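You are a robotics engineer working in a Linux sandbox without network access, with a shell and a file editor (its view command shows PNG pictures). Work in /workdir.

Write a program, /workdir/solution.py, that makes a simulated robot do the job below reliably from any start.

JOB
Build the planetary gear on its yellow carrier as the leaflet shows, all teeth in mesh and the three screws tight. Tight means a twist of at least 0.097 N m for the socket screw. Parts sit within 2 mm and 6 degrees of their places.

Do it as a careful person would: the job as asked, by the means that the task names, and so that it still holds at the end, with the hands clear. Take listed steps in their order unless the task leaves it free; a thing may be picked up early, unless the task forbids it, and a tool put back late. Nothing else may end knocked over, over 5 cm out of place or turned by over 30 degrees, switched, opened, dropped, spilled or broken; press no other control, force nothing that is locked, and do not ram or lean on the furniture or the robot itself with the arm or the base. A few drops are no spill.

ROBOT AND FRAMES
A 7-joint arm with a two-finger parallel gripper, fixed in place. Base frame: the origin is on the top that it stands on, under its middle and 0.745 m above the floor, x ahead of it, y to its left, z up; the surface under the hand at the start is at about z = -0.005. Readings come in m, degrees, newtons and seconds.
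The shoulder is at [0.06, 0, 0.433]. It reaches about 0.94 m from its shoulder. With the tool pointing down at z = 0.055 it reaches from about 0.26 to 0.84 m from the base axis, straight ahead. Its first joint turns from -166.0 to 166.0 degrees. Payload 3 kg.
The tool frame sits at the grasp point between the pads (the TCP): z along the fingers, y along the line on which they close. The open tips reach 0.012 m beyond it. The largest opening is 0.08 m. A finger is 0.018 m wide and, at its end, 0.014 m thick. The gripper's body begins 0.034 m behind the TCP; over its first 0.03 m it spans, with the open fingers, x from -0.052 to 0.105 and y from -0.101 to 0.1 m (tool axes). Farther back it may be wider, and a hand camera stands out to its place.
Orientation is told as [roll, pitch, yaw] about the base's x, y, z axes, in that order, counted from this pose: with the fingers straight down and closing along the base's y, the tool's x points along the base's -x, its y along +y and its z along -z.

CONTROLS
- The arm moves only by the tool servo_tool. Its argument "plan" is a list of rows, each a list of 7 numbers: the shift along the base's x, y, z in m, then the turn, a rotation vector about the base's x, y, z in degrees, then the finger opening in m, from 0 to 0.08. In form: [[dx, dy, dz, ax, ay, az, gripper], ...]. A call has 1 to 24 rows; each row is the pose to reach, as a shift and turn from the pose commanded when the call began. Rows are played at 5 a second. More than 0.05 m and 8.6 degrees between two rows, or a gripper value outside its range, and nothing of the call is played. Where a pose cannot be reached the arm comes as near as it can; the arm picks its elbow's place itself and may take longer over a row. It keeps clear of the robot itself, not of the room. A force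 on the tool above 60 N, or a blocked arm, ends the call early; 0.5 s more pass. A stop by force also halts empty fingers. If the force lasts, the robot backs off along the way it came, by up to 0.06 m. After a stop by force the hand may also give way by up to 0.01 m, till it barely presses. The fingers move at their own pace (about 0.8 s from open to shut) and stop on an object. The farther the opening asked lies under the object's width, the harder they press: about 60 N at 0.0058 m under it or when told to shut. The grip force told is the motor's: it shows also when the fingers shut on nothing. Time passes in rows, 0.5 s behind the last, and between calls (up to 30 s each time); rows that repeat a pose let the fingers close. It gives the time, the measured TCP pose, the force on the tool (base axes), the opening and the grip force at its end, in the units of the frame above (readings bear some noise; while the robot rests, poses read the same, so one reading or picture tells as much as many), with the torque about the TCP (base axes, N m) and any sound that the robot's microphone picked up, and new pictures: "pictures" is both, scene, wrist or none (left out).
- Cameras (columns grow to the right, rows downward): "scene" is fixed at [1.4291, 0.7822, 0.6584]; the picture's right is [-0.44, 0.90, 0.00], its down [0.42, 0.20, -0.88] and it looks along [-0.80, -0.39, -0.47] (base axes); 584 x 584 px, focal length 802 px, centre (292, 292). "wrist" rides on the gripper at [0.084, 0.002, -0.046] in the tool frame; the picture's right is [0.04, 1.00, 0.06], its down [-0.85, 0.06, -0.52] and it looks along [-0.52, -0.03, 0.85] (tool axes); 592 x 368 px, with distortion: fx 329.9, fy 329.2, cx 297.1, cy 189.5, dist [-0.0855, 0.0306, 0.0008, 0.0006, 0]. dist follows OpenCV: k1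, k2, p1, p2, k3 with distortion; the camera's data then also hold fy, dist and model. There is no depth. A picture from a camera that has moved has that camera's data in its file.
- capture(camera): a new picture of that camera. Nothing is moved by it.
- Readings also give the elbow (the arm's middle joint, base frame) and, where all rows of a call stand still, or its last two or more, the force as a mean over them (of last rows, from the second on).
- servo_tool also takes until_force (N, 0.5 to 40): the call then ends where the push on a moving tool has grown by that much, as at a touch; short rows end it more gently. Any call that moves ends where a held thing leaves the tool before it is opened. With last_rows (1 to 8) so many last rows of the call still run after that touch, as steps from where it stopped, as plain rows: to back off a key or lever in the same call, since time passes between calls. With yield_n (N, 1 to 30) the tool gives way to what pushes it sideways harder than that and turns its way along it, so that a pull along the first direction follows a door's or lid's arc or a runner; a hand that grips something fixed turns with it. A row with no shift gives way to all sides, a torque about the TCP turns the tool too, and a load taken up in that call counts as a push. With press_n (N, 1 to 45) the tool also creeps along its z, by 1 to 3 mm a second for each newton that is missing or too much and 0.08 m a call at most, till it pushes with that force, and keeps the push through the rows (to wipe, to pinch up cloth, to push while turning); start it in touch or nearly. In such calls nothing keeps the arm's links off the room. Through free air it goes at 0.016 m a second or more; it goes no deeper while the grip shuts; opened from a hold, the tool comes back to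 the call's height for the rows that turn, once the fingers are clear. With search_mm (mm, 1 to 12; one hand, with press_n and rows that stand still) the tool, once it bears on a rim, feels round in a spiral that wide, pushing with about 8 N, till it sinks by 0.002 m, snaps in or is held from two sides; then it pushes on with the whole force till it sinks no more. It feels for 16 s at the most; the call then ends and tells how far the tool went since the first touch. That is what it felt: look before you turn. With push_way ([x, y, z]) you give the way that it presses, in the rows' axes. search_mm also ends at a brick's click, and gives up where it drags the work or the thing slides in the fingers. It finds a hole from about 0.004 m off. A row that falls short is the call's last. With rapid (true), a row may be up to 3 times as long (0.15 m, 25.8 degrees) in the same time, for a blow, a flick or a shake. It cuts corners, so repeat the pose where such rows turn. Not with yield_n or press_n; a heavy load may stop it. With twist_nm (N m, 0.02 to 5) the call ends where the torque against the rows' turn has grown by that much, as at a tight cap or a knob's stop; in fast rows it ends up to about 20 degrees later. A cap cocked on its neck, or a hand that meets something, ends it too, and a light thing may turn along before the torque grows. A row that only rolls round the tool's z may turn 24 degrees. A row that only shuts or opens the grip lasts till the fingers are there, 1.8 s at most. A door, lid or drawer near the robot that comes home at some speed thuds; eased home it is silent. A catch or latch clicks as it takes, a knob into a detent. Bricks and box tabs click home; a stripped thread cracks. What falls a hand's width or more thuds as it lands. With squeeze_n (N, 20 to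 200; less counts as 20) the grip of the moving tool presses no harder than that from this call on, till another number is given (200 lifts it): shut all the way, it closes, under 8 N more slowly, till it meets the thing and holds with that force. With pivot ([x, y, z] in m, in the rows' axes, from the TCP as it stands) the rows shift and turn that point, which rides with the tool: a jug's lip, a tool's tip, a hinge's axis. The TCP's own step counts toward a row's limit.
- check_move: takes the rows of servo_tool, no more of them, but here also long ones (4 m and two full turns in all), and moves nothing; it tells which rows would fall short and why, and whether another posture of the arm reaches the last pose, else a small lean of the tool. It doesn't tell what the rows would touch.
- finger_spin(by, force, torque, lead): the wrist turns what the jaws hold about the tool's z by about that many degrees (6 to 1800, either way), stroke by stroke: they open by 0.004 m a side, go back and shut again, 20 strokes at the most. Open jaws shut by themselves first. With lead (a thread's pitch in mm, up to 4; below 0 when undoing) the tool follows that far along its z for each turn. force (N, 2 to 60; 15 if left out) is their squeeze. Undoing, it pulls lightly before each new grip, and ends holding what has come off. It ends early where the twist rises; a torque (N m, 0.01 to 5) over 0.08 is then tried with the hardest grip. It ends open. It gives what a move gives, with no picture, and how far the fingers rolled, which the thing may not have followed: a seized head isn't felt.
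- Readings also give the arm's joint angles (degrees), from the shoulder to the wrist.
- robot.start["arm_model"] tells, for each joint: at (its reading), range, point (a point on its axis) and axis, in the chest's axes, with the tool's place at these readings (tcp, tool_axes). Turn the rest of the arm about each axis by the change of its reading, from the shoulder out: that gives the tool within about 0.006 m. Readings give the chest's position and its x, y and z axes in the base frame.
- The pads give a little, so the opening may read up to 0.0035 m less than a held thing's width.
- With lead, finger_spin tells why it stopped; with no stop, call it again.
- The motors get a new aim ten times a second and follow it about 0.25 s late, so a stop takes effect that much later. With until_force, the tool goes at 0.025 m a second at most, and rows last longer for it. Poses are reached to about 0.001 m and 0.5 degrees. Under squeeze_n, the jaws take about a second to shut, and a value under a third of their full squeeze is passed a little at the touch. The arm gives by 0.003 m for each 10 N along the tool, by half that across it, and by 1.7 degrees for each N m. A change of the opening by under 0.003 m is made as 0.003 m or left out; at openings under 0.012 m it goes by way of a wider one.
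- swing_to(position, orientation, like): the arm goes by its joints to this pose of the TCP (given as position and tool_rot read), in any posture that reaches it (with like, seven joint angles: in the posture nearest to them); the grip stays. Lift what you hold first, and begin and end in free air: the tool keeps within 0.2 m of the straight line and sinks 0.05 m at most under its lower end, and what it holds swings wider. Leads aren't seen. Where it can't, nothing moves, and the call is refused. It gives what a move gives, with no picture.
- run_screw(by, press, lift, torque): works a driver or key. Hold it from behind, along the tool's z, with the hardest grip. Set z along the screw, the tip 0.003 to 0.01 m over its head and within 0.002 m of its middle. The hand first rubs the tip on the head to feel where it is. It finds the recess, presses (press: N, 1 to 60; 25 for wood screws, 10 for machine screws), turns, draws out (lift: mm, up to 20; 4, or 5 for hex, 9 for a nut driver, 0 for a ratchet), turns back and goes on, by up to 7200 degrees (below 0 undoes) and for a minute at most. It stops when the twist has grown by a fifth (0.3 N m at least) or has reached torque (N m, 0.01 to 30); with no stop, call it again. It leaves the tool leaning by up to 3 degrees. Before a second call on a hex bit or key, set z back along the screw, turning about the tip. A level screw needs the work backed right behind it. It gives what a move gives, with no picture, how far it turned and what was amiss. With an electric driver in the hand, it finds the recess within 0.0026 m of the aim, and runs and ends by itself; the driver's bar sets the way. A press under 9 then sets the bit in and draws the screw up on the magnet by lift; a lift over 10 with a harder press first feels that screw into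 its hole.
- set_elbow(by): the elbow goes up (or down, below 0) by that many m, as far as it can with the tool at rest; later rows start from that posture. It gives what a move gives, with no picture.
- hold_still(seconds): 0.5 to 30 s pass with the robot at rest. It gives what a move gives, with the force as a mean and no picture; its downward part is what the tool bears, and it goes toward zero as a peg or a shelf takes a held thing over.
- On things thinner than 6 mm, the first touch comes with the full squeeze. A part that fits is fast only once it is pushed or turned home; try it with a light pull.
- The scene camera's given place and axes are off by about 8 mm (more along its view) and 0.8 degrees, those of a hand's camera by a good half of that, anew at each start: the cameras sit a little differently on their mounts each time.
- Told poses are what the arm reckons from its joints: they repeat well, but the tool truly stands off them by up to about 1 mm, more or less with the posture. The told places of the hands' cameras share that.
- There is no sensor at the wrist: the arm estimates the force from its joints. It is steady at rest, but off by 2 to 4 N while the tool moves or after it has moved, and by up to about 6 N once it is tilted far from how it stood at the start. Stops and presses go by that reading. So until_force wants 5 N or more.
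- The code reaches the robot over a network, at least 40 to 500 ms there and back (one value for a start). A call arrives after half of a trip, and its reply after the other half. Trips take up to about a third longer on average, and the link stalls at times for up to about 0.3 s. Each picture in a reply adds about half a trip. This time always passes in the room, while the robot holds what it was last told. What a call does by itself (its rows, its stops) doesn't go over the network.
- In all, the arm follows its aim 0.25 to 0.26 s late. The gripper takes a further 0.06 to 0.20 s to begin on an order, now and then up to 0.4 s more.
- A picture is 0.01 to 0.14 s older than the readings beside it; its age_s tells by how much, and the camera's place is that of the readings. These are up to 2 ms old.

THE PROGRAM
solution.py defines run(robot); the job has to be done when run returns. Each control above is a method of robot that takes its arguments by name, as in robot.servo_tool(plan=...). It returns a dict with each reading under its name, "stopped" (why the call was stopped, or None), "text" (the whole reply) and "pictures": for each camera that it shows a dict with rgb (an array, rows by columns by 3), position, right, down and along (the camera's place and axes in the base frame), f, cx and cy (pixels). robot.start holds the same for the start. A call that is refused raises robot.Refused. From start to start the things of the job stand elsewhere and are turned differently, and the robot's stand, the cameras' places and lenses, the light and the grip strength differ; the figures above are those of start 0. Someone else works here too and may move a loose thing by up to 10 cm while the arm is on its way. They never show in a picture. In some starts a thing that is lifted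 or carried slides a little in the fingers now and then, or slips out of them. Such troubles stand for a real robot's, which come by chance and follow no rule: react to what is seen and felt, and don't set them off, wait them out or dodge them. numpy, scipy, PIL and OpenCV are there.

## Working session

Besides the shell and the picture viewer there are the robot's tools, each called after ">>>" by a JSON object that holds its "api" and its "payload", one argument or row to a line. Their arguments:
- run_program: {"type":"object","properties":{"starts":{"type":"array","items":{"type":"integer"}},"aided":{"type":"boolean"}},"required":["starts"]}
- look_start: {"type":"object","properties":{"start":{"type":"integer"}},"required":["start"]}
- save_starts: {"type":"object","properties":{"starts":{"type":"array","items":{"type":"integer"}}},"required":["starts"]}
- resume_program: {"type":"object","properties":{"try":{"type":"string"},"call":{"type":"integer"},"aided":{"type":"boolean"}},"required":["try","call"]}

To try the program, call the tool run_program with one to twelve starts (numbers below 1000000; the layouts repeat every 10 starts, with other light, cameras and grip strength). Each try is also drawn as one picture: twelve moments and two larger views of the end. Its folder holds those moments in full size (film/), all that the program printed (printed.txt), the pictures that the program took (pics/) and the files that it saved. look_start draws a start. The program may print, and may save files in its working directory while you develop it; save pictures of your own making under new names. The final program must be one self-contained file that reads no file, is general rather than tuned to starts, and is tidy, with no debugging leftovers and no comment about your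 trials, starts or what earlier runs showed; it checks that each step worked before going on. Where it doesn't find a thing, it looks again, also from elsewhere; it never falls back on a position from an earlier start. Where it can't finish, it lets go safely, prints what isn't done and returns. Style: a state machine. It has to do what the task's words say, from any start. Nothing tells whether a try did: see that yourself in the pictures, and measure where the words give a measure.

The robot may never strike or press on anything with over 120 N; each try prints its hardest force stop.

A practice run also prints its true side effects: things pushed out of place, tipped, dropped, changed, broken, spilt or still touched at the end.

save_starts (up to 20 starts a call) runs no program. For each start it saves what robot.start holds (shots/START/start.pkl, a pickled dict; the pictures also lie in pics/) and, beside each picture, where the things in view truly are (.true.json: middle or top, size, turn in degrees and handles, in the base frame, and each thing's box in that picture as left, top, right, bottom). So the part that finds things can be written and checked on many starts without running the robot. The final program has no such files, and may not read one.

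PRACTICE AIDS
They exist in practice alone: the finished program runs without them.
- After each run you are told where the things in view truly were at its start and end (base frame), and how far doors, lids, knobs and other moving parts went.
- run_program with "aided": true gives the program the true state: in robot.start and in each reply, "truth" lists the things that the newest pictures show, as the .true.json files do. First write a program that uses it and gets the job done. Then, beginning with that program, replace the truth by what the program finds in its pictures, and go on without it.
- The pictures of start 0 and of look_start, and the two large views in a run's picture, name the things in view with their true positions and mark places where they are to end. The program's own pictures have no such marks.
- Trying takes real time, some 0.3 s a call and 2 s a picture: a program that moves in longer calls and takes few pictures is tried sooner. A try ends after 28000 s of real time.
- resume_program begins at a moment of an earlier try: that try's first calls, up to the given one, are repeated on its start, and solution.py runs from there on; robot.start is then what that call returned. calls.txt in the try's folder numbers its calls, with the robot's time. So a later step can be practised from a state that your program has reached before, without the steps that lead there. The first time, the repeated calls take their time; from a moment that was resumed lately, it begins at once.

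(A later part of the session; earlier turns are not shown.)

```bash
cd /workdir && ls && wc -l src/* && cat build.sh && cat src/a_head.py src/f_arm.py
```

```text
build.sh
dev
mont.py
nv.sh
pics
runs
shots
solution.py
src
start0
v
  110 src/a_head.py
  136 src/b_view.py
  189 src/c_space.py
  140 src/d_carrier.py
  215 src/e_parts.py
   61 src/e_tleaf.py
  132 src/f_arm.py
  216 src/g_bench.py
  517 src/h_job.py
 1716 total
#!/bin/bash
# build.sh dev [extra files] | final
cd /workdir
if [ "$1" = final ]; then cat src/*.py | grep -v '^ *NOTE(\|^ *TRUE(' > solution.py
else shift; cat src/*.py "$@" dev/spy.py > solution.py; fi
python3 -c "import ast;ast.parse(open('solution.py').read())"; wc -l solution.py
"""Builds the planetary stage on its yellow carrier, in the order of the leaflet.

A pose is [x, y, z, yaw, pitch, roll] in metres and degrees in the base frame. Sizes of the
kit are nominal; they are multiplied by the scale that is measured on the carrier.
"""
from dataclasses import dataclass, field, replace

import cv2
import numpy as np
from scipy import ndimage
from scipy.optimize import least_squares
from scipy.spatial.transform import Rotation

MM = 0.001
UP = np.array([0.0, 0.0, 1.0])
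BATCH = 8000  # points that are worked on at once

# The robot.
SHOULDER = np.array([0.06, 0.0])
TOOL_DOWN = np.diag([-1.0, 1.0, -1.0])
TIP = 12 * MM
PAD_HALF = 8.5 * MM
WIDE_OPEN = 80 * MM
SURVEY_HEIGHT = 0.3
SWING_HEIGHT = 0.36
BENCH_GUESS = -5 * MM

# The carrier; heights count from its face.
CARRIER_HEIGHT = 20 * MM
CARRIER_RADIUS = 76.5 * MM
BOLT_CIRCLE = 70 * MM
BOLT_HOLE = 3.1 * MM
PIN_CIRCLE = 34 * MM
PIN_RADIUS = 6 * MM
PIN_HEIGHT = 36 * MM

# What else stands on the bench.
LEAFLET_SIZE = np.array([0.40, 0.30, 0.14])
LEAFLET_SLOPE = 60.5
KEY_OFFSET, KEY_HEIGHT, KEY_HANDLE = 92, 110, (9, 30, 9)  # mm, from the middle screw
TALLEST_PART = 70 * MM

# Screwing; angles in degrees, twists in N m.
SCREW_HEAD = 6 * MM
SCREW_LEAD = 1 * MM
STROKE = 56
HARD_STROKES = (14, 20, 27, 35, 44)
TIGHT = 0.11


class Trouble(Exception):
    """A step did not work."""


def heading(degrees):
    """Level unit vectors at these angles."""
    angle = np.radians(degrees)
    return np.stack([np.cos(angle), np.sin(angle), np.zeros_like(angle)], axis=-1)


def bearing(vector):
    return np.degrees(np.arctan2(vector[..., 1], vector[..., 0]))


def wrap(degrees, period=360.0):
    return (degrees + period / 2) % period - period / 2


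def apart(a, b):
    """Distance as seen from above."""
    return np.linalg.norm(np.asarray(a)[..., :2] - np.asarray(b)[..., :2], axis=-1)


def spokes(count):
    return heading(np.arange(count) * 360.0 / count)


def attitude(pose):
    return Rotation.from_euler("xyz", np.asarray(pose)[..., :2:-1], degrees=True)


def tool_axes(pose):
    """The tool's x, y and z as columns."""
    return attitude(pose).as_matrix() @ TOOL_DOWN


def shifted(pose, shift):
    moved = np.array(pose, dtype=float)
    moved[..., :3] += shift
    return moved


def at_height(pose, height):
    return shifted(pose, UP * (height - pose[2]))


def backed_off(poses, distance):
    return shifted(poses, -tool_axes(poses)[..., 2] * distance)


def swung(points, angles, axis):
    """Points turned about an upright axis."""
    return axis + Rotation.from_rotvec(np.multiply.outer(angles, UP), degrees=True).apply(points - axis)


def turned(pose, angles, axis=None):
    """The pose turned by each of the angles about an upright axis, or about its own."""
    poses = pose + np.outer(angles, [0, 0, 0, 1, 0, 0])
    poses[:, :3] = swung(pose[:3], angles, pose[:3] if axis is None else axis)
    return poses


# ---------------------------------------------------------------------------- the arm

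class Arm:
    """Moves the tool through absolute poses and keeps track of the pose that is commanded."""

    def __init__(self, robot):
        self.robot = robot
        self.reading = robot.start
        joints = robot.start["joint angles"]
        self.pose = np.array([0, 0, 0, joints[0] + joints[2] - joints[4] - joints[6], 0, 0])
        self.pose = self.measured
        self.opening = min(robot.start["opening"], WIDE_OPEN)

    @property
    def measured(self):
        roll, pitch, yaw = self.reading["tool_rot"]
        return np.array([*self.reading["position"], self.pose[3] + wrap(yaw - self.pose[3]), pitch, roll])

    @property
    def joints(self):
        return np.array(self.reading["joint angles"])

    @property
    def width(self):
        return self.reading["opening"]

    @property
    def jolted(self):
        """Whether the last call was stopped by the force limit, after which the hand gives way."""
        return "passed its limit" in (self.reading["stopped"] or "")

    def rows(self, poses, openings):
        turns = (attitude(poses) * attitude(self.pose).inv()).as_rotvec(degrees=True)
        return np.column_stack([poses[:, :3] - self.pose[:3], turns, np.broadcast_to(openings, len(poses))]).tolist()

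    def play(self, poses, openings=None, **options):
        """Plays one row for each pose; tells why the call ended early, if it did."""
        way = np.vstack([self.pose, poses])
        rows = self.rows(way[1:], self.opening if openings is None else openings)
        self.reading = self.robot.servo_tool(plan=rows, **options)
        self.pose, self.opening = way[-1], rows[-1][6]
        stopped, short = self.reading["stopped"], self.reading.get("out of reach, approached as far as the arm can")
        if stopped or short or "press_n" in options:
            way = np.linspace(way[:-1], way[1:], 50, axis=1).reshape(-1, 6)
            off = way - self.measured
            off[:, 3:] = wrap(off[:, 3:]) * MM
            self.pose = way[np.linalg.norm(off, axis=1).argmin()]
            if "row's line" not in (stopped or ""):
                self.pose = self.measured
        if short:
            raise Trouble("a pose is out of reach")
        return stopped

    def play_all(self, poses, **options):
        for batch in np.array_split(poses, (len(poses) - 1) // 24 + 1):
            stopped = self.play(batch, **options)
            if stopped:
                return stopped
        return None

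    def paced(self, way, speed):
        """One pose for each row of a move that starts and ends gently."""
        way = np.vstack([self.pose, way])
        turns = np.degrees((attitude(way[1:]) * attitude(way[:-1]).inv()).magnitude())
        lengths = np.linalg.norm(np.diff(way[:, :3], axis=0), axis=1)
        clock = np.append(0, np.cumsum(np.maximum(lengths / (0.2 * speed), turns / 8.2) + 1e-6))
        pace = np.ones(int(np.ceil(clock[-1] + 0.9)))
        pace[[0, -1]] = 0.55
        ticks = np.append(np.cumsum(pace) / pace.sum(), 1) * clock[-1]
        return np.column_stack([np.interp(ticks, clock, column) for column in way.T])

    def recentre(self, trust):
        """The commanded pose is not told and drifts; this draws it toward the pose that is measured."""
        self.pose = self.pose + trust * (self.measured - self.pose)

    def go(self, way, speed=0.2):
        """A move through free air."""
        for leg in (way, way[-1:]):
            stopped = self.play_all(self.paced(leg, speed))
            if stopped:
                raise Trouble(f"a move ended early ({stopped})")
            off = self.measured - self.pose
            if np.linalg.norm(off[:3]) < 1.3 * MM and np.abs(off[3:]).max() < 0.8:
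                self.recentre(0.3)
                return
            NOTE("sync", off * [1000, 1000, 1000, 1, 1, 1])
            self.pose = self.measured
        if np.linalg.norm(off[:3]) > 4 * MM:
            raise Trouble("a move fell short")

    def probe(self, poses, force=7):
        """Goes through poses until the tool touches something; tells whether it did."""
        return bool(self.play_all(poses, until_force=force))

    def feel(self, goal, force=7):
        """Probes along a straight line, very slowly toward its end."""
        length = max(np.linalg.norm(goal[:3] - self.pose[:3]), MM)
        left = np.append(np.arange(0, 12, 1.5), np.arange(12, 300, 3.2)) * MM
        return self.probe(goal + np.outer(left[left < length][::-1] / length, self.pose - goal), force)

    def jaws(self, opening):
        self.play([self.pose] * 3, opening)

    def shut(self, squeeze):
        self.play([self.pose] * 6, 0, squeeze_n=squeeze)

    def reaches(self, way):
        """Asks the robot whether it could go through these poses."""
        way = way[np.unique(np.linspace(0, len(way) - 1, 24).round().astype(int))]
        return not self.robot.check_move(plan=self.rows(way, self.opening)).get("would fall short")

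    def raise_elbow(self):
        """The elbow creeps sideways from move to move, toward whatever stands beside the robot."""
        self.reading = self.robot.set_elbow(by=0.3)
        if self.reading["stopped"]:
            self.pose = self.measured
            raise Trouble("the elbow was stopped")

    def swing(self, goal, joints):
        """Goes by the joints into the posture nearest to these angles; tells whether the robot did."""
        turn = [goal[5], goal[4], wrap(goal[3])]
        try:
            self.reading = self.robot.swing_to(position=goal[:3].tolist(), orientation=turn, like=joints.tolist())
        except self.robot.Refused:
            return False
        self.pose = goal
        if self.reading["stopped"]:
            self.pose = self.measured
            raise Trouble("a swing was stopped")
        return True
```

```bash
cd /workdir && cat src/h_job.py
```

```text
# ---------------------------------------------------------------------------- the job

def stirred(pose, reach, part):
    """Poses that press a little below this one while they circle, and rock the teeth of a part that has some."""
    phase = np.arange(1, 25) / 24
    size = reach * np.interp(phase, (0, 0.6, 0.85, 1), (0.4, 1, 1, 0))
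    count, radius, _ = part.kind.teeth
    angles = np.degrees(size / (radius * part.unit)) * np.sin(4 * np.pi * phase) if count else 0 * phase
    shifts = heading(1080 * phase) * size[:, None] - np.outer(0.6 + 1.6 * phase, UP * MM)
    return shifted(turned(pose, angles, part.top), shifts)


class Job:
    """The states of the job. Each does one step, checks it and returns the next state."""

    def __init__(self, robot):
        self.robot = robot
        self.bench = Bench(robot)
        self.arm, self.body = self.bench.arm, self.bench.body
        self.home = self.arm.pose[:3]
        self.views = []
        self.calibrated = False
        self.kind = self.number = self.part = None  # what is being fitted, and on which pin
        self.hold = self.pick = self.put = None  # how it is held, and the poses that take and seat it
        self.rise = 0.0  # how far above its seat the fingers have to let go
        self.proud = np.inf  # how far the head of the screw stands off the keeper
        self.done = set()  # what is fitted and has passed its check
        self.felt = []  # how much higher than seen these parts were felt to be
        self.setbacks = 0  # since the last step that worked
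        self.shunned = []  # the yaws of the hand at these setbacks

    # ---- getting to know the bench

    def find_carrier(self):
        bench = self.bench
        spots = [spot for picture in self.robot.start["pictures"].values() for spot in spot_carrier(View(picture))]
        spots = [spot for _, spot in sorted(spots, key=lambda peak: -peak[0])]
        spots += list(at_height(self.home, BENCH_GUESS + CARRIER_HEIGHT) + spokes(6) * 0.2)
        for spot in spots:
            view = bench.look_down_at(spot, 0.39, SURVEY_HEIGHT)
            for _, centre in spot_carrier(view) if view else ():
                found = find_bolt_circle(view, Carrier(centre), 0.03)
                if found:
                    bench.carrier = found[0]
                    self.views = [view] + bench.overview(30, 0.3)
                    bench.leaflet = bench.leaflet or find_leaflet(self.views, bench.carrier)
                    return self.calibrate_camera
        raise Trouble("the carrier is not found")

    def calibrate_camera(self):
        bench, views = self.bench, []
        centre = bench.carrier.centre
        stands = ((-80, 0, 0.22), (0, 0, 0.19), (0, 35, 0.2), (0, 15, 0.3),
                  (90, 0, 0.2), (180, 0, 0.2), (180, 20, 0.2), (90, 30, 0.2))
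        for yaw, pitch, distance in stands:
            yaws = bearing(centre[:2] - SHOULDER) + yaw + np.array([0, -20, 20])
            poses = self.body.aimed_at(centre, distance, poses_at(centre, yaws, [pitch, pitch - 10, pitch + 10]))
            pose = bench.easiest(poses, np.array([0, 1, 1, 1, 2, 2, 1, 2, 2]) / 2, 0.029)
            if pose is not None:
                bench.travel(pose)
                views.append(bench.snap())
        bench.mount, bench.carrier = calibrate(views, bench.carrier)
        bench.cast = colour_cast(views, bench.carrier)
        NOTE("calibrated", bench.mount, bench.carrier, bench.cast)
        rough, bench.leaflet = bench.leaflet, None
        for view in self.views:
            bench.correct(view)
        bench.leaflet = find_leaflet(self.views, bench.carrier) or rough
        for view in self.views:
            bench.correct(view)
        self.calibrated = True
        return self.find_parts

    def find_parts(self):
        bench, close = self.bench, []
        views, self.views = self.views, []
        for turn, distance, feet in ((30, 0.3, ()), (0, 0.36, (0,)), (15, 0.16, (0, 9))):
            if feet or not views:
                views += bench.overview(turn, distance)
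            feet = (0, 9) if self.setbacks else feet
            bench.take_stock(views, feet)
            for part in sorted(bench.loose, key=lambda part: apart(part.top, self.arm.pose)):
                if all(apart(part.top, spot) > 0.075 for spot in close):
                    near = [other.top for other in bench.loose if apart(other.top, part.top) < 0.09]
                    close.append(np.mean(near, axis=0))
                    view = bench.look_down_at(close[-1], 0.27, bench.carrier.bench + 0.17)
                    views += [view] * bool(view)
            complete = bench.take_stock(views, feet)
            screws = np.array([part.top for part in bench.loose if part.kind is SCREW])
            if len(screws) == 3 and apart(screws, screws.mean(axis=0)).max() < 0.045:
                bench.key = find_key(views, bench.carrier, screws)
            NOTE("key", bench.key, "leaflet", bench.leaflet)
            if complete:
                break
        return self.choose_part

    # ---- planning

    def opening(self, spare):
        return self.kind.grip[0] * self.bench.unit + 2 * spare

    def raised(self, poses):
        """Where the part is off its peg or out of its hole."""
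        return shifted(poses, UP * (22 if self.kind is SCREW else 16) * MM)

    def viewing(self, poses):
        """Where the camera has the part in view on the way to these grips."""
        poses = backed_off(poses, 0.055 + 1.2 * self.kind.radius * MM)
        poses[..., 2] = np.maximum(poses[..., 2], self.bench.carrier.bench + TALLEST_PART + TIP)
        return poses

    def above_work(self, pose):
        """The pose lifted until the part is over all that is built, even if it has slid down in the fingers."""
        bench, centre = self.bench, self.bench.carrier.centre
        highest = max(post.top[2] for post in bench.obstacles()
                      if isinstance(post, Post) and apart(post.top, centre) < BOLT_CIRCLE)
        hang = (self.kind.grip[1] - self.kind.seat) * bench.unit
        return at_height(pose, self.put[2] + highest - centre[2] + hang + 8 * MM)

    def second_stand(self, front):
        """A pose with the hand turned alike that sees the part from another side, as steeply as can be."""
        part = self.part
        sight = front[:3] + tool_axes(front) @ self.body.lens - part.top
        distance = np.linalg.norm(sight)
        slant, side, far = np.reshape(np.meshgrid(range(5, 50, 5), range(0, 360, 30), (0.85, 1.1, 1.4)), (3, -1, 1))
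        ways = heading(front[3] + side[:, 0]) * np.sin(np.radians(slant)) + UP * np.cos(np.radians(slant))
        poses = self.body.with_lens_at(part.top + ways * far * distance, np.tile(front, (len(ways), 1)))
        useful = self.body.sees(part.top + spokes(8) * (part.kind.radius + 7) * part.unit, poses)
        useful &= ways @ sight / distance < np.cos(np.radians(20))
        stand = self.bench.easiest(poses, np.where(useful, ((slant / 20) ** 2 + 2 * far)[:, 0], np.inf), 0.01)
        return backed_off(front, 0.05) if stand is None else stand

    def plan_grasp(self, part):
        """The best way to take the part and to put it in, as (cost, hold, pose)."""
        bench, kind = self.bench, part.kind
        obstacles = bench.obstacles(without=part)
        twists = {PLANET: (90, -90), RING: (90, -90), KEEPER: range(0, 120, 15)}.get(kind, (0,))
        best = (np.inf, None, None)
        for pitch in (0, 6, -6, 12, -12, 24, 32, 38, 44, 50, 56):
            lean = abs(pitch) / 15
            for twist in twists if lean < best[0] else ():
                hold = Hold(pitch, twist)
                poses = hold.poses(part, bench.carrier.bench + 0.8 * MM)
                stands = (shifted(poses, UP * 2 * MM), self.raised(poses), self.viewing(poses))
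                gaps = np.min([self.body.clearance(stand, self.opening(3.5 * MM), obstacles) for stand in stands], axis=0)
                cost = lean + np.maximum(bench.strain(poses), bench.strain(stands[2]))
                cost += np.abs(poses[:, 3] - self.arm.pose[3]) / 300
                cost += (np.abs(wrap(poses[:, 3:4] - self.shunned)) < 30).sum(axis=1)
                cost += np.where(gaps > 1.5 * MM, 5 * MM / np.maximum(gaps, MM), np.inf)
                if cost.min() < best[0]:
                    cost += self.plan_fitting(part, hold)[0]
                    best = min(best, (cost.min(), hold, poses[cost.argmin()]), key=lambda plan: plan[0])
        return best

    def plan_fitting(self, part, hold):
        """The best pose to let go of the part in its seat, as (cost, pose, how far above the seat)."""
        bench, obstacles = self.bench, self.bench.obstacles(without=part)
        seated = hold.poses(bench.seat(part.kind, self.number))
        strain = bench.strain(seated) + np.abs(seated[:, 3] - self.arm.pose[3]) / 300
        best = (np.inf, None, None)
        for penalty, rise in enumerate(np.array([0, 4, 7, 10, 13] if part.kind is RING else [0, 1, 2]) * MM):
            poses = shifted(seated, UP * rise)
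            gaps, sides = (self.body.clearance(shifted(poses, UP * lift), self.opening(2 * MM), obstacles)
                           for lift in (0, 5 * MM))
            cost = strain + penalty / 2 + np.where(gaps > 0.4 * MM, 3 * MM / np.maximum(sides, MM / 2), np.inf)
            best = min(best, (cost.min(), poses[cost.argmin()], rise), key=lambda plan: plan[0])
        return best

    def seated_pose(self, yaw):
        """The pose near that yaw that has the part, as it was gripped, in its seat."""
        seat, count = self.bench.seat(self.kind, self.number), self.kind.teeth[0]
        turn = yaw - self.pick[3]
        if count:
            turn += wrap(seat.turn - self.part.turn - turn, 360 / count)
        return shifted(turned(self.pick, [turn], self.part.top)[0], seat.top - self.part.top)

    def holds(self):
        return self.bench.load is not None and -3.6 * MM < self.arm.width - self.opening(0) < 1.5 * MM

    def shortfall(self):
        """How much lower the part in the hand has to go."""
        return self.arm.measured[2] - self.put[2] - self.rise

    def may_be_home(self):
        """Whether the part has left the fingers, or is in its seat if it has slid down in them."""
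        return self.shortfall() < max(2 * MM, self.kind.grip[1] * self.bench.unit - self.rise) or not self.holds()

    # ---- one part after the other

    def choose_part(self):
        bench = self.bench
        for kind, number in bench.fitted:
            if (kind, number) not in self.done:
                self.kind, self.number = kind, number
                return self.reach_screw if kind is SCREW else self.check_seat
        self.kind = next((kind for kind in ORDER if bench.wanted(kind)), None)
        if self.kind is None:
            return self.stand_clear
        self.number = bench.wanted(self.kind)[0]
        parts = [part for part in bench.loose if part.kind is self.kind]
        NOTE("=====", self.kind.name, self.number)
        if not parts:
            bench.mistaken.clear()
            raise Trouble(f"no {self.kind.name} is found")
        plans = [(*self.plan_grasp(part), part) for part in parts]
        cost, self.hold, self.pick, self.part = min(plans, key=lambda plan: plan[0])
        NOTE("plan", cost, self.hold, self.pick)
        if not np.isfinite(cost):
            raise Trouble(f"no way to grip a {self.kind.name} is found")
        return self.look_at_part

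    def look_at_part(self):
        bench, part = self.bench, self.part
        front = self.viewing(self.pick)
        views = []
        for pose in (self.second_stand(front), front):
            bench.travel(pose)
            views.append(bench.snap())
        found = measure(views, part, 7 * MM)
        if not found:
            bench.mistaken.append(part)
            raise Trouble(f"the {part.kind.name} is not where it was")
        part.top, part.turn = found.top, found.turn
        seen_from = self.pick
        cost, self.hold, self.pick = self.plan_grasp(part)
        NOTE("replan", cost, self.hold, self.pick)
        if not np.isfinite(cost):
            raise Trouble(f"no way to grip the {part.kind.name} is found")
        return self.grasp if np.abs(self.pick - seen_from)[3:].max() < 31 else self.look_at_part

    def grasp(self):
        arm, bench, part = self.arm, self.bench, self.part
        arm.opening = self.opening(3.5 * MM)
        arm.go([self.viewing(self.pick)], 0.1)
        over = shifted(self.pick, UP * (part.kind.grip[1] + 5) * MM)
        if not arm.reaches(np.vstack([line(arm.pose, over), line(over, self.pick)])):
            raise Trouble(f"the arm does not reach the {part.kind.name}")
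        if arm.feel(over) or arm.feel(self.pick) and arm.measured[2] > self.pick[2] + 1.5 * MM:
            raise Trouble(f"the hand met something at the {part.kind.name}")
        arm.shut(200 if part.kind is RING else 40)
        NOTE("grasped", arm.width / bench.unit, (arm.measured - self.pick) * [1000, 1000, 1000, 1, 1, 1])
        axes = tool_axes(arm.measured)
        part.top = part.top + axes[:, 1] * ((arm.measured - self.pick)[:3] @ axes[:, 1])
        self.pick = arm.measured
        rim = part.top + spokes(12) * part.kind.radius * part.unit - self.pick[:3]
        bench.load = np.vstack([rim, rim - UP * (part.kind.height + part.kind.grip[1]) * part.unit]) @ axes
        if not self.holds():
            raise Trouble(f"the {part.kind.name} is not in the fingers")
        bench.loose.remove(part)
        if not part.kind.foot:
            bench.bare.append(at_height(part.top, bench.carrier.bench))
        clear = shifted(self.viewing(arm.pose), UP * 0.01)
        arm.go([self.raised(arm.pose)], 0.03)
        arm.go([clear], 0.1)
        return self.carry

    def carry(self):
        cost, self.put, self.rise = self.plan_fitting(self.part, self.hold)
        NOTE("fitting", cost, self.put, self.rise)
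        if not np.isfinite(cost):
            raise Trouble(f"no way to fit the {self.kind.name} is found")
        self.bench.look_at_carrier(self.put)
        self.put = self.seated_pose(self.put[3])
        self.bench.travel(self.above_work(self.put))
        if not self.holds():
            raise Trouble(f"the {self.kind.name} has slipped out")
        return self.insert

    def insert(self):
        """Lowers the part, stirring it lightly wherever it meets the work."""
        arm, kind, seat = self.arm, self.kind, self.bench.seat(self.kind, self.number)
        entry = shifted(self.put, UP * (kind.entry - kind.seat) * seat.unit)
        bottom = shifted(self.put, UP * (self.rise - 1.5 * MM))
        if not arm.feel(shifted(entry, UP * 4 * MM)):
            arm.recentre(0.7)
            if not arm.feel(shifted(entry, -UP * 2.5 * MM)):
                arm.feel(bottom, 12)
        NOTE("inserted", True, (arm.measured - self.put) * [1000, 1000, 1000, 1, 1, 1])
        reaches = [1.3 * MM, 1.3 * MM, 2 * MM, 2.7 * MM]
        while reaches and self.shortfall() > 2 * MM and self.holds():
            height = arm.measured[2]
            arm.play(stirred(at_height(self.put, height), reaches[0], seat))
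            if arm.measured[2] < height - 1.2 * MM and self.shortfall() > 0:
                arm.feel(bottom, 12)
            if arm.measured[2] > height - 3 * MM:
                reaches.pop(0)
            NOTE("inserted", True, (arm.measured - self.put) * [1000, 1000, 1000, 1, 1, 1])
        return self.release if self.may_be_home() else self.coax

    def coax(self):
        """Presses the part on, feels round for the hole and rocks teeth into mesh."""
        arm, kind = self.arm, self.kind
        for reach in (2.5, 4.5) if kind is not WASHER else ():
            arm.play([arm.pose] * 2, press_n=9, search_mm=reach, push_way=[0, 0, -1])
            NOTE("searched", (arm.reading["stopped"] or "")[18:50], (arm.measured - self.put) * [1000, 1000, 1000, 1, 1, 1])
            if self.shortfall() > 2 * MM and kind in (SUN, RING, KEEPER):
                angles = np.degrees(reach / kind.teeth[1]) * np.sin(np.linspace(0, 4 * np.pi, 24))
                axis = self.bench.seat(kind, self.number).top
                arm.play(turned(arm.pose, angles, axis), press_n=6, push_way=[0, 0, -1])
                NOTE("rocked", (arm.reading["stopped"] or "")[18:50], (arm.measured - self.put) * [1000, 1000, 1000, 1, 1, 1])
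            if self.may_be_home():
                return self.release
        raise Trouble(f"the {kind.name} does not go in")

    def release(self):
        arm, bench = self.arm, self.bench
        arm.jaws(self.opening(2 * MM))
        bench.load = None
        bench.fitted.append((self.kind, self.number))
        arm.go([self.above_work(arm.pose)], 0.06)
        arm.opening = WIDE_OPEN
        return self.choose_part

    def upright_over(self, point, turn):
        """The easier of the two upright poses that have the tips on a point, closing across that bearing."""
        poses = poses_at(point + UP * TIP, [turn, turn + 180], [0])
        cost = np.max([self.bench.strain(poses + (0, 0, 0, side * STROKE / 2, 0, 0)) for side in (-1, 0, 1)], axis=0)
        cost += np.abs(poses[:, 3] - self.arm.pose[3]) / 300
        if not np.isfinite(cost.min()):
            raise Trouble("the work is out of reach")
        return poses[cost.argmin()]

    def touch(self, pose, opening, doubt):
        """Comes down to a pose; tells how far above it the finger tips bear."""
        arm, over = self.arm, shifted(pose, UP * (doubt + 10 * MM))
        arm.jaws(opening)
        self.bench.travel(over)
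        touched = arm.feel(shifted(pose, -UP * 5 * MM))
        if arm.jolted:
            touched = arm.feel(shifted(pose, -UP * 5 * MM))
        excess = arm.measured[2] - pose[2] if touched else -np.inf
        arm.go([over], 0.06)
        return excess

    def check_seat(self):
        """Presses on the part and feels whether it is down in its seat."""
        bench, kind = self.bench, self.kind
        seat = bench.seat(kind, self.number)
        bench.look_at_carrier(self.upright_over(seat.top, seat.turn))
        seat = bench.seat(kind, self.number)
        turns, out = (seat.turn + 120 * np.arange(3), RING.radius - 4) if kind is RING else ([seat.turn], 0)
        excess = [self.touch(self.upright_over(seat.top + heading(turn) * out * seat.unit, turn),
                             kind.grip[2] * seat.unit, (kind.entry - kind.seat) * seat.unit) for turn in turns]
        NOTE("seat", np.array(excess) / MM)
        usual, slack = (np.median(self.felt), 1.8 * MM) if self.felt else (0.3 * MM, 2.2 * MM)
        if np.abs(np.array(excess) - usual).max() > slack:
            bench.fitted.remove((kind, self.number))
            if max(excess) > usual:
                bench.loose.append(replace(seat, top=seat.top + UP * np.mean(np.maximum(excess, 0)), doubt=4 * MM))
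            raise Trouble(f"the {kind.name} is not in its seat")
        self.felt += excess
        return self.succeed

    def succeed(self):
        self.done.add((self.kind, self.number))
        self.setbacks, self.shunned = 0, []
        self.bench.rise(self.bench.carrier.bench + 0.11, 0.08)
        self.arm.jaws(WIDE_OPEN)
        return self.choose_part

    # ---- the screws

    def reach_screw(self):
        """Feels the keeper beside the screw, so that the fingers can work just clear of it."""
        bench = self.bench
        seat = bench.seat(SCREW, self.number)
        bench.look_at_carrier(self.upright_over(seat.top, seat.turn))
        seat = bench.seat(SCREW, self.number)
        stand = self.upright_over(at_height(seat.top, bench.carrier.centre[2] + SCREW.entry * seat.unit), seat.turn)
        excess = self.touch(stand, self.opening(2.3 * MM), 10 * MM)
        NOTE("keeper", excess / MM)
        if abs(excess) > 4 * MM:
            raise Trouble("the fingers do not get down to the keeper")
        self.put = shifted(stand, UP * excess)
        self.proud = np.inf
        return self.gauge_screw

    def gauge_screw(self):
        """Feels how far the head still stands off the keeper."""
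        arm, head = self.arm, SCREW_HEAD * self.bench.carrier.scale
        over = shifted(self.put, UP * (head + 10 * MM))
        arm.go([at_height(arm.pose, over[2]), over], 0.06)
        arm.shut(20)
        arm.feel(shifted(self.put, UP * (head - 3 * MM)), 6)
        before, self.proud = self.proud, arm.measured[2] - self.put[2] - head
        NOTE("proud", self.proud / MM)
        arm.go([shifted(self.put, UP * (head + self.proud + 3 * MM))], 0.06)
        arm.jaws(self.opening(2.3 * MM))
        if self.proud < -2 * MM:
            self.bench.fitted.remove((SCREW, self.number))
            raise Trouble("the screw is not in its hole")
        if self.proud > max(0.8 * MM, before - 0.3 * MM):
            raise Trouble("the screw does not go down")
        if arm.feel(shifted(self.put, UP * 1.7 * MM)):
            raise Trouble("the fingers met something at the screw")
        sinking = 0.3 * MM < self.proud < before - 0.3 * MM
        return self.run_down if self.proud > 0.8 * MM or sinking else self.tighten

    def run_down(self):
        """Turns the screw down with a light grip, which slips once the head bears."""
        arm, wide = self.arm, self.opening(2.3 * MM)
        angles = np.array([-1, 1, 3, 3, 3, 1, -1, -3, -3, -3]) * STROKE / 6
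        strokes = turned(arm.pose, np.tile(angles, 2))
        turns = self.proud / (SCREW_LEAD * self.bench.carrier.scale)
        for _ in range(int(turns * 360 / (2 * STROKE)) + 2):
            stopped = arm.play(strokes, np.tile([wide] * 4 + [0] * 5 + [wide], 2), squeeze_n=20)
            if stopped or apart(arm.measured, arm.pose) > 2.5 * MM:
                raise Trouble("the fingers met something at the screw")
        return self.gauge_screw

    def hard_stroke(self, end, length, **stop):
        """Turns the screw with the hardest grip and opens again; tells whether the twist ended the stroke."""
        arm = self.arm
        arm.go(turned(end, [length]))
        arm.shut(200)
        stopped = arm.play(turned(end, np.linspace(length, 0, length // (3 if stop else 8) + 2)), **stop)
        arm.jaws(self.opening(2.3 * MM))
        arm.go([end])
        if stopped and "torque" not in stopped:
            raise Trouble("the fingers met something at the screw")
        return bool(stopped)

    def tighten(self):
        """Ever longer hard strokes, until the wrist feels the twist or the whole work begins to turn along."""
        bench = self.bench
        end = turned(shifted(self.put, UP * 0.8 * MM), [-HARD_STROKES[-1] / 2])[0]
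        self.arm.go([end])
        first = bench.snap()
        TRUE(self, "before")
        for stop in [{}] + [{"twist_nm": TIGHT}] * 3:
            for length in HARD_STROKES:
                firm = self.hard_stroke(end, length, **stop)
                dragged = turn_between(first, bench.snap(), bench.carrier, end[:3])
                TRUE(self, firm or not stop, dragged)
                if firm or dragged < -2:
                    bench.carrier.centre = swung(bench.carrier.centre, dragged, end[:3])
                    bench.carrier.turn += dragged
                    TRUE(self, "end")
                    return self.succeed
        raise Trouble("the screw does not get tight")

    # ---- when a step has not worked

    def back_away(self):
        if self.bench.carrier:
            self.bench.rise(max(self.bench.carrier.bench + 0.18, self.arm.pose[2] + 0.01), 0.06)

    def resting_pose(self):
        """Where to set the part down: on a bare spot if it came off a peg, else where it was."""
        bench, kind = self.bench, self.kind
        for spot in bench.bare if kind.foot and kind is not SCREW else ():
            poses = self.hold.poses(replace(self.part, top=spot + UP * kind.height * bench.unit), spot[2])
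            gaps = self.body.clearance(shifted(poses, UP * 5 * MM), self.opening(3.5 * MM), bench.obstacles())
            cost = bench.strain(poses) + np.abs(poses[:, 3] - self.arm.pose[3]) / 300
            cost[gaps < 3 * MM] = np.inf
            if np.isfinite(cost.min()) and all(apart(part.top, spot) > 0.04 for part in bench.loose):
                return poses[cost.argmin()]
        return self.pick

    def let_go(self):
        """Sets down what is in the hand, and gets the hand clear."""
        arm, bench = self.arm, self.bench
        if self.holds():
            self.back_away()
            rest = self.resting_pose()
            bench.travel(self.viewing(rest))
            arm.feel(self.raised(rest))
            if arm.feel(shifted(rest, -UP * MM)) and self.kind is SCREW and arm.measured[2] > rest[2] + 4 * MM:
                arm.play([arm.pose] * 2, press_n=9, search_mm=4, push_way=[0, 0, -1])
        if bench.load is not None:
            arm.jaws(max(arm.width + 4 * MM, self.opening(2 * MM)))
        bench.load = None
        self.back_away()
        arm.jaws(WIDE_OPEN)

    def recover(self):
        """Gets clear and looks again. A part in the hand gets a second go before it is gripped anew."""
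        if self.holds() and self.setbacks % 2:
            self.back_away()
        else:
            self.shunned += [] if self.pick is None else [self.pick[3]]
            self.let_go()
        return self.find_carrier_again if self.calibrated else self.find_carrier

    def find_carrier_again(self):
        bench = self.bench
        for shift in (0, *spokes(4) * 0.1):
            view = bench.look_down_at(bench.carrier.centre + shift, 0.32, bench.carrier.bench + 0.17)
            if view and bench.sight_carrier(view, 0.13):
                return self.carry if self.holds() else self.find_parts
        raise Trouble("the carrier is not found")

    # ---- the end

    def stand_clear(self):
        self.let_go()

    def undone(self):
        counts = {kind: sum((kind, number) not in self.done for number in range(kind.count)) for kind in ORDER}
        return [f"{count} x {kind.name} not {'tight' if kind is SCREW else 'fitted'}"
                for kind, count in counts.items() if count]


def run(robot):
    job = Job(robot)
    state, reason = job.find_carrier, None
    while state:
        try:
            state = state()
        except (Trouble, robot.Refused) as trouble:
            NOTE("TROUBLE", trouble)
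            job.setbacks, reason = job.setbacks + 1, trouble
            state = job.recover if job.setbacks < 7 else job.stand_clear if job.setbacks < 9 else None
    if job.undone():
        print(f"Not done, because {reason}:", "; ".join(job.undone()))
```

```bash
cd /workdir && cat src/g_bench.py src/d_carrier.py
```

```text
# ---------------------------------------------------------------------------- the work place

@dataclass(frozen=True)
class Hold:
    """How the hand stands to an upright part that it grips."""
    pitch: float
    twist: float  # the tool's yaw less the bearing of a tooth

    def poses(self, part, floor=-np.inf):
        """The poses that hold the part so, one for each tooth, with the tips above a floor."""
        count = part.kind.teeth[0] or 60
        poses = poses_at(part.top, part.turn + self.twist + np.arange(count) * 360 / count, [self.pitch])
        lean = np.radians(self.pitch)
        tips = max(part.top[2] - part.kind.grip[1] * part.unit, floor)
        poses[:, 2] = tips + TIP * np.cos(lean) + PAD_HALF * abs(np.sin(lean))
        by_corner = self.pitch > 15
        poses[:, :3] += heading(poses[:, 3]) * (TIP * np.sin(lean) - PAD_HALF * np.cos(lean) * by_corner)
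        if part.kind is RING:
            poses[:, :3] += heading(poses[:, 3] - self.twist) * (RING.radius - RING.grip[0] / 2) * part.unit
        return poses


class Bench:
    """What is known of the work place, and the ways to move and to look in it."""

    def __init__(self, robot):
        self.robot = robot
        self.arm = Arm(robot)
        self.body = Body(robot.start)
        self.mount = np.zeros(6)
        self.cast = np.zeros(3, dtype=np.float32)
        self.carrier = None
        self.leaflet = None
        self.key = []
        self.loose = []
        self.mistaken = []  # parts that were not there at a close look
        self.bare = []  # spots on the bench from which a part was taken
        self.fitted = []  # (kind, number of its pin)
        self.load = None  # the outline of the part in the hand, in tool axes

    @property
    def unit(self):
        return self.carrier.scale * MM

    def seat(self, kind, number):
        """The part as it is to sit. Teeth mesh if every planet points a tooth away from the sun."""
        foot = self.carrier.centre if kind.central else self.carrier.pins()[number]
        turn = self.carrier.turn + 120 * number + (180 / RING.teeth[0] if kind is RING else 0)
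        return Part(kind, foot + UP * (kind.seat + kind.height) * self.unit, self.unit, turn)

    def wanted(self, kind):
        return [number for number in range(kind.count) if (kind, number) not in self.fitted]

    def tall_things(self):
        return self.key + [self.leaflet] * bool(self.leaflet)

    def obstacles(self, without=None):
        things = ROBOT_BODY + self.tall_things()
        if self.carrier:
            centre, scale = self.carrier.centre, self.carrier.scale
            things += [Post(np.append(centre[:2], self.carrier.bench), 2.0), Post(centre, CARRIER_RADIUS * scale)]
            things += [Post(pin + UP * PIN_HEIGHT * scale, PIN_RADIUS * scale) for pin in self.carrier.pins()]
            parts = [self.seat(*place) for place in self.fitted] + self.loose
            things += [post for part in parts if part is not without for post in part.shape()]
        return things

    def strain(self, poses):
        return self.body.strain(poses, self.tall_things())

    def gaps(self, poses):
        return self.body.clearance(poses, self.arm.width, self.obstacles(), self.load)

    def easiest(self, poses, cost, margin=0.012):
        """The pose with the least cost and strain among those that are free, or None."""
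        cost = cost + self.strain(poses) + np.abs(poses[:, 3] - self.arm.pose[3]) / 300
        cost[self.gaps(poses) < margin] = np.inf
        return poses[cost.argmin()] if np.isfinite(cost.min()) else None

    def free_way(self, goal):
        """The lowest way to a pose that keeps clear of everything and that the arm can follow, or None."""
        start = self.arm.pose
        lowest = min(start[2], goal[2])
        if self.carrier and apart(start, goal) > 0.06:
            hang = TIP if self.load is None else max(TIP, -(self.load @ tool_axes(start)[2]).min())
            lowest = max(lowest, self.carrier.bench + TALLEST_PART + hang + 0.01)
        for height in np.arange(lowest, max(start[2], goal[2], SURVEY_HEIGHT) + 0.08, 0.02):
            way = arc(start, goal, height)
            gaps = self.gaps(way)
            needs = [gaps[end] + 0.15 * apart(way, way[end]) - 1.5 * MM for end in (0, -1)]
            if np.all(gaps >= np.minimum(np.minimum(*needs), 0.02)) and self.arm.reaches(way):
                return way
        return None

    def leads_away(self, way, margin):
        """Whether a way keeps that far from things, or at least as far as where it begins."""
        gaps = self.gaps(way)
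        return gaps.min() >= min(gaps[0] - 1.5 * MM, margin)

    def rise(self, height, speed):
        """Lifts the hand toward a height, as far as the arm reaches and the way is free."""
        start = self.arm.pose
        for top in np.arange(height, start[2], -0.025):
            way = line(start, at_height(start, top))
            if (self.gaps(way[:1])[0] < MM or self.leads_away(way, 3 * MM)) and self.arm.reaches(way):
                self.arm.go(way, speed)
                return

    def swing_toward(self, goal):
        """Brings the arm into an easy posture high over the bench; tells whether it could."""
        self.rise(SWING_HEIGHT, 0.15)
        azimuth = bearing(self.arm.pose[:2] - SHOULDER)
        outward = np.append(SHOULDER, SWING_HEIGHT) + 0.45 * heading(azimuth)
        poses = np.vstack([at_height(goal, max(goal[2], SWING_HEIGHT)),
                           poses_at(outward, [self.arm.pose[3], azimuth, azimuth + 90], [0])])
        for pose, joints, reached in zip(poses, *self.body.solve(poses)):
            way = self.body.poses(np.linspace(self.arm.joints, joints, 40))
            NOTE("swing", self.arm.joints, joints, reached, self.gaps(way)[0], self.gaps(way).min())
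            if reached and self.leads_away(way, 0.02) and self.arm.swing(pose, joints):
                return True
        return False

    def travel(self, goal):
        """Goes to a pose. The arm changes its posture where it has to, and after its wrist has flipped."""
        far = apart(self.arm.pose, goal) > 0.12
        if far and abs(self.arm.joints[4]) > 120:
            self.swing_toward(goal)
        if self.body.elbow_lean(self.arm.joints) > (0.08 if far else 0.16):
            NOTE("elbow", self.body.elbow_lean(self.arm.joints), self.arm.joints)
            self.arm.raise_elbow()
            NOTE("elbow2", self.body.elbow_lean(self.arm.joints), self.arm.joints, (self.arm.measured - self.arm.pose) * [1000, 1000, 1000, 1, 1, 1])
        for swings_left in (2, 1, 0):
            way = self.free_way(goal)
            if way is not None:
                self.arm.go(way, 0.22 if self.load is None else 0.16)
                return
            if not (swings_left and self.swing_toward(goal)):
                raise Trouble("no free way is found")

    def snap(self):
        """A picture from the hand, without the fingers and the leaflet."""
        view = View(self.robot.capture(camera="wrist")["pictures"]["wrist"])
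        self.correct(view)
        pose = self.arm.measured
        for side in (1, -1):
            view.blank(finger_points(self.arm.width, side, 1.5) @ tool_axes(pose).T + pose[:3])
        return view

    def correct(self, view):
        view.remount(self.mount)
        view.cast = self.cast
        if self.leaflet:
            view.blank(self.leaflet.lattice())
            view.blank(ROBOT_BODY[0].lattice())

    def look_down_at(self, spot, distance, lowest=-np.inf):
        """A picture of a spot from as steeply above as the arm allows, or None."""
        poses = self.body.aimed_at(spot, distance, poses_at(spot, range(0, 360, 15), range(0, 61, 10)))
        slant = np.degrees(np.arccos(-(tool_axes(poses) @ self.body.lens_axes[:, 2])[:, 2]))
        pose = self.easiest(poses, (slant / 20) ** 2 + np.where(poses[:, 2] < lowest, np.inf, 0), 0.025)
        if pose is None:
            return None
        self.travel(pose)
        return self.snap()

    def overview(self, turn, distance):
        """Pictures from high up, of the carrier and all round it."""
        centre = self.carrier.centre
        spots = centre + heading(bearing(centre[:2] - SHOULDER) + turn + 60 * np.arange(6)) * distance
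        views = [self.look_down_at(spot, 0.42, SURVEY_HEIGHT) for spot in spots]
        return [view for view in views if view]

    def take_stock(self, views, feet=()):
        """Finds the parts that are still to be fitted; tells whether all are there."""
        carrier, unit = self.carrier, self.unit
        self.loose = [part for part in self.loose
                      if apart(part.top, carrier.centre) < BOLT_CIRCLE and part not in self.mistaken]
        for kind in (RING, KEEPER, PLANET, BUTTON, COLLAR, SCREW, BEARING, WASHER, SUN):
            count, found = len(self.wanted(kind)) - sum(part.kind is kind for part in self.loose), []
            for foot in {kind.foot, *feet} if count else ():
                level = np.append(carrier.centre[:2], carrier.bench + foot * MM + kind.height * unit)
                trust = 1 if foot == kind.foot else 0.9
                found += [(trust * score, top) for score, top in search(views, kind, unit, level, 0.55)]
            for score, top in sorted(found, key=lambda peak: -peak[0]):
                others = self.loose + [part for part in self.mistaken if part.kind is kind and score < 0.6]
                taken = [Post(carrier.centre, CARRIER_RADIUS * carrier.scale), *self.key]
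                taken += [Post(part.top, part.kind.radius * unit) for part in others]
                ground = np.append(top[:2], carrier.bench)
                if count and all(thing.distance(ground) > 0.3 * kind.radius * unit for thing in taken):
                    NOTE("stock", kind.name, top, round(score, 2))
                    self.loose.append(Part(kind, top, unit, doubt=(5 if feet else 2) * MM))
                    count -= 1
        return len(self.loose) == sum(len(self.wanted(kind)) for kind in ORDER)

    def sight_carrier(self, view, reach):
        """Takes the carrier's place from a picture; tells whether it shows there."""
        before, found = self.carrier, locate_carrier(view, self.carrier, reach)
        NOTE("carrier", reach, 0, found and ((found.centre - before.centre) / MM, found.turn - before.turn))
        if found:
            if apart(found.centre, before.centre) > 6 * MM or abs(found.turn - before.turn) > 4:
                found = with_pins_seen([view], found, covered=not self.wanted(KEEPER))
            self.carrier = replace(found, centre=at_height(found.centre, before.centre[2]))
        return bool(found)

    def look_at_carrier(self, pose):
        """Finds the carrier anew, with the hand turned as in that pose."""
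        for slant, distance, side in ((34, 0.205, 0), (34, 0.205, 0.08), (34, 0.205, -0.08), (24, 0.22, 0), (30, 0.31, 0)):
            lean = np.radians(slant - pose[4])
            lens = distance * (UP * np.cos(lean) - heading(pose[3]) * np.sin(lean)) + side * heading(pose[3] + 90)
            stand = self.easiest(self.body.with_lens_at(self.carrier.centre + lens, pose[None]), 0)
            if stand is not None:
                self.travel(stand)
                if self.sight_carrier(self.snap(), 0.02):
                    return
        raise Trouble("the carrier is not where it was")


# ---------------------------------------------------------------------------- the carrier

@dataclass
class Carrier:
    centre: np.ndarray  # the middle of its face
    turn: float = 0.0  # the bearing of the first pin
    scale: float = 1.0

    @property
    def bench(self):
        return self.centre[2] - CARRIER_HEIGHT * self.scale

    def holes(self):
        return self.centre + heading(self.turn + 15 + 30 * np.arange(12)) * BOLT_CIRCLE * self.scale

    def pins(self):
        """The feet of the three pins."""
        return self.centre + heading(self.turn + 120 * np.arange(3)) * PIN_CIRCLE * self.scale


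def spot_carrier(view):
    """Places where a yellow rim runs round a grey face, as (score, point)."""
    plan = Plan(view, np.array([0.25, 0.0, BENCH_GUESS + CARRIER_HEIGHT]), 0.75, 4 * MM)
    yellow = yellowness(plan.colours)
    face = np.maximum(plan.around(yellow, 53 * MM, 24), plan.around(yellow, 45 * MM, 24))
    scores = [share(plan.around(yellow, BOLT_CIRCLE * scale, 24) - face, 0.35) for scale in (0.93, 1.0, 1.07)]
    return plan.peaks(cv2.GaussianBlur(np.max(scores, axis=0), (0, 0), 0.7), 0.5, 0.08, 3)


def find_bolt_circle(view, guess, reach):
    """The carrier as one picture shows it, with the numbers and places of its bolt holes."""
    plan = Plan(view, guess.centre, CARRIER_RADIUS + reach, 0.8 * MM)
    red = plan.colours[..., 0]
    depth = np.min(plan.around(red, 4.6 * MM * guess.scale, 8), axis=0) - cv2.GaussianBlur(red, (0, 0), 1.5)
    yellow = np.median(plan.around(yellowness(plan.colours), 4.6 * MM * guess.scale, 8), axis=0)
    spots = np.array([point for _, point in plan.peaks(depth * (yellow > 0.3), 0.15, 5 * MM, 50)])
    best, support = None, 3
    for first in spots:
        for second in spots[np.abs(apart(spots, first) / (36.2 * MM * guess.scale) - 1) < 0.16]:
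            chord = second - first
            centre = first + chord / 2 + np.cross(UP, chord) / (2 * np.tan(np.radians(15)))
            turn = guess.turn + wrap(bearing(first - centre) - 15 - guess.turn, 30)
            carrier = Carrier(centre, turn, apart(first, centre) / BOLT_CIRCLE)
            miss = apart(carrier.holes()[:, None], spots).min(axis=1)
            count = np.clip(1 - (miss / (6 * MM)) ** 2, 0, 1).sum()
            if count > support:
                best, support = carrier, count
    if best is None:
        return None
    numbers, places = [], []
    for number, hole in enumerate(best.holes()):
        spot = spots[apart(spots, hole).argmin()]
        rim = trace_circle(view, spot, BOLT_HOLE * best.scale, 2 * MM, (1, 0.5, 0), 24)
        if apart(spot, hole) < 5 * MM and len(rim) >= 20:
            place, radius, scatter = fit_circle(rim, spot, BOLT_HOLE)
            if abs(radius - BOLT_HOLE * best.scale) < 0.7 * MM and scatter < 0.25 * MM:
                numbers.append(number)
                places.append(place)
    return (best, np.array(numbers), np.array(places)) if len(numbers) >= 4 else None


def locate_carrier(view, carrier, reach):
    """The carrier's place as the arm reckons it in the posture of this view."""
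    found = find_bolt_circle(view, carrier, reach)
    if found is None:
        return None
    rough, numbers, places = found

    def misses(values):
        holes = Carrier(values[:3], values[3], carrier.scale).holes()[numbers]
        off = (view.to_height(places, values[2]) - holes)[:, :2]
        return np.append(off, 0.3 * (values[2] - carrier.centre[2])) / MM

    fit = least_squares(misses, [*rough.centre, rough.turn], loss="soft_l1", f_scale=0.15, x_scale="jac")
    if np.median(np.abs(fit.fun)) > 0.3 or abs(fit.x[2] - carrier.centre[2]) > 3 * MM:
        return None
    return Carrier(fit.x[:3], fit.x[3], carrier.scale)


def calibrate(views, guess):
    """Solves for the camera's mount and for the carrier from views of the bolt holes."""
    sightings = []
    for view in views:
        found = find_bolt_circle(view, guess, 0.04)
        if found:
            guess = found[0]
            sightings.append((view, found[1], view.pixels(found[2])))
    if len(sightings) < 5:
        raise Trouble("the carrier's bolt holes are not seen")

    def misses(values):
        holes = Carrier(values[:3], *values[3:5]).holes()
        off = [values[5:8] / 0.01, values[8:] / 0.02]
        for view, numbers, pixels in sightings:
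            view.remount(values[5:])
            off.append((view.pixels(holes[numbers]) - pixels).ravel())
        return np.concatenate(off)

    start = np.concatenate([guess.centre, [guess.turn, guess.scale], np.zeros(6)])
    fit = least_squares(misses, start, loss="soft_l1", f_scale=0.7, x_scale="jac")
    if np.percentile(np.abs(fit.fun), 95) > 1.8:
        raise Trouble("the views of the carrier do not agree")
    for view in views:
        view.remount(fit.x[5:])
    return fit.x[5:], with_pins_seen(views, Carrier(fit.x[:3], *fit.x[3:5]))


def with_pins_seen(views, carrier, covered=False):
    """The carrier turned by whole bolt holes to where the pins' dark holes or the keeper's blue arms show."""

    def evidence(choice):
        tops = choice.pins() + UP * PIN_HEIGHT * choice.scale
        rims = tops + spokes(8)[:, None] * (8 if covered else 4.5) * MM * choice.scale
        if covered:
            return np.mean([share(view.colours(rims) @ COOL, 0.6) for view in views])
        return np.mean([share((view.colours(rims) - view.colours(tops))[..., 1], 0.6) for view in views])

    return max((replace(carrier, turn=carrier.turn + step) for step in (0, 30, -30, 60)), key=evidence)


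def turn_between(before, after, carrier, axis):
    """How far the gears on the carrier have turned about an upright axis from one picture to another."""
    level = carrier.centre + UP * RING.height * MM * carrier.scale
    points = Plan(before, level, CARRIER_RADIUS, MM).points
    points = points[apart(points, level) < RING.radius * MM * carrier.scale]
    angles, scatters = np.arange(-20, 5, 0.5), []
    for angle in angles:
        change = after.colours(swung(points, angle, axis)) - before.colours(points)
        scatters.append(np.nanmean(np.abs(change - np.nanmedian(change))))
    return angles[np.argmin(scatters)]


def colour_cast(views, carrier):
    """The camera's tint, read off the carrier's grey face."""
    face = carrier.centre + spokes(36) * 55 * MM * carrier.scale
    colours = np.concatenate([view.colours(face) + view.cast for view in views])
    unclipped = colours[colours.max(axis=1) <= np.nanpercentile(colours.max(axis=1), 30)]
    return np.median(unclipped - unclipped.mean(axis=1, keepdims=True), axis=0)
```

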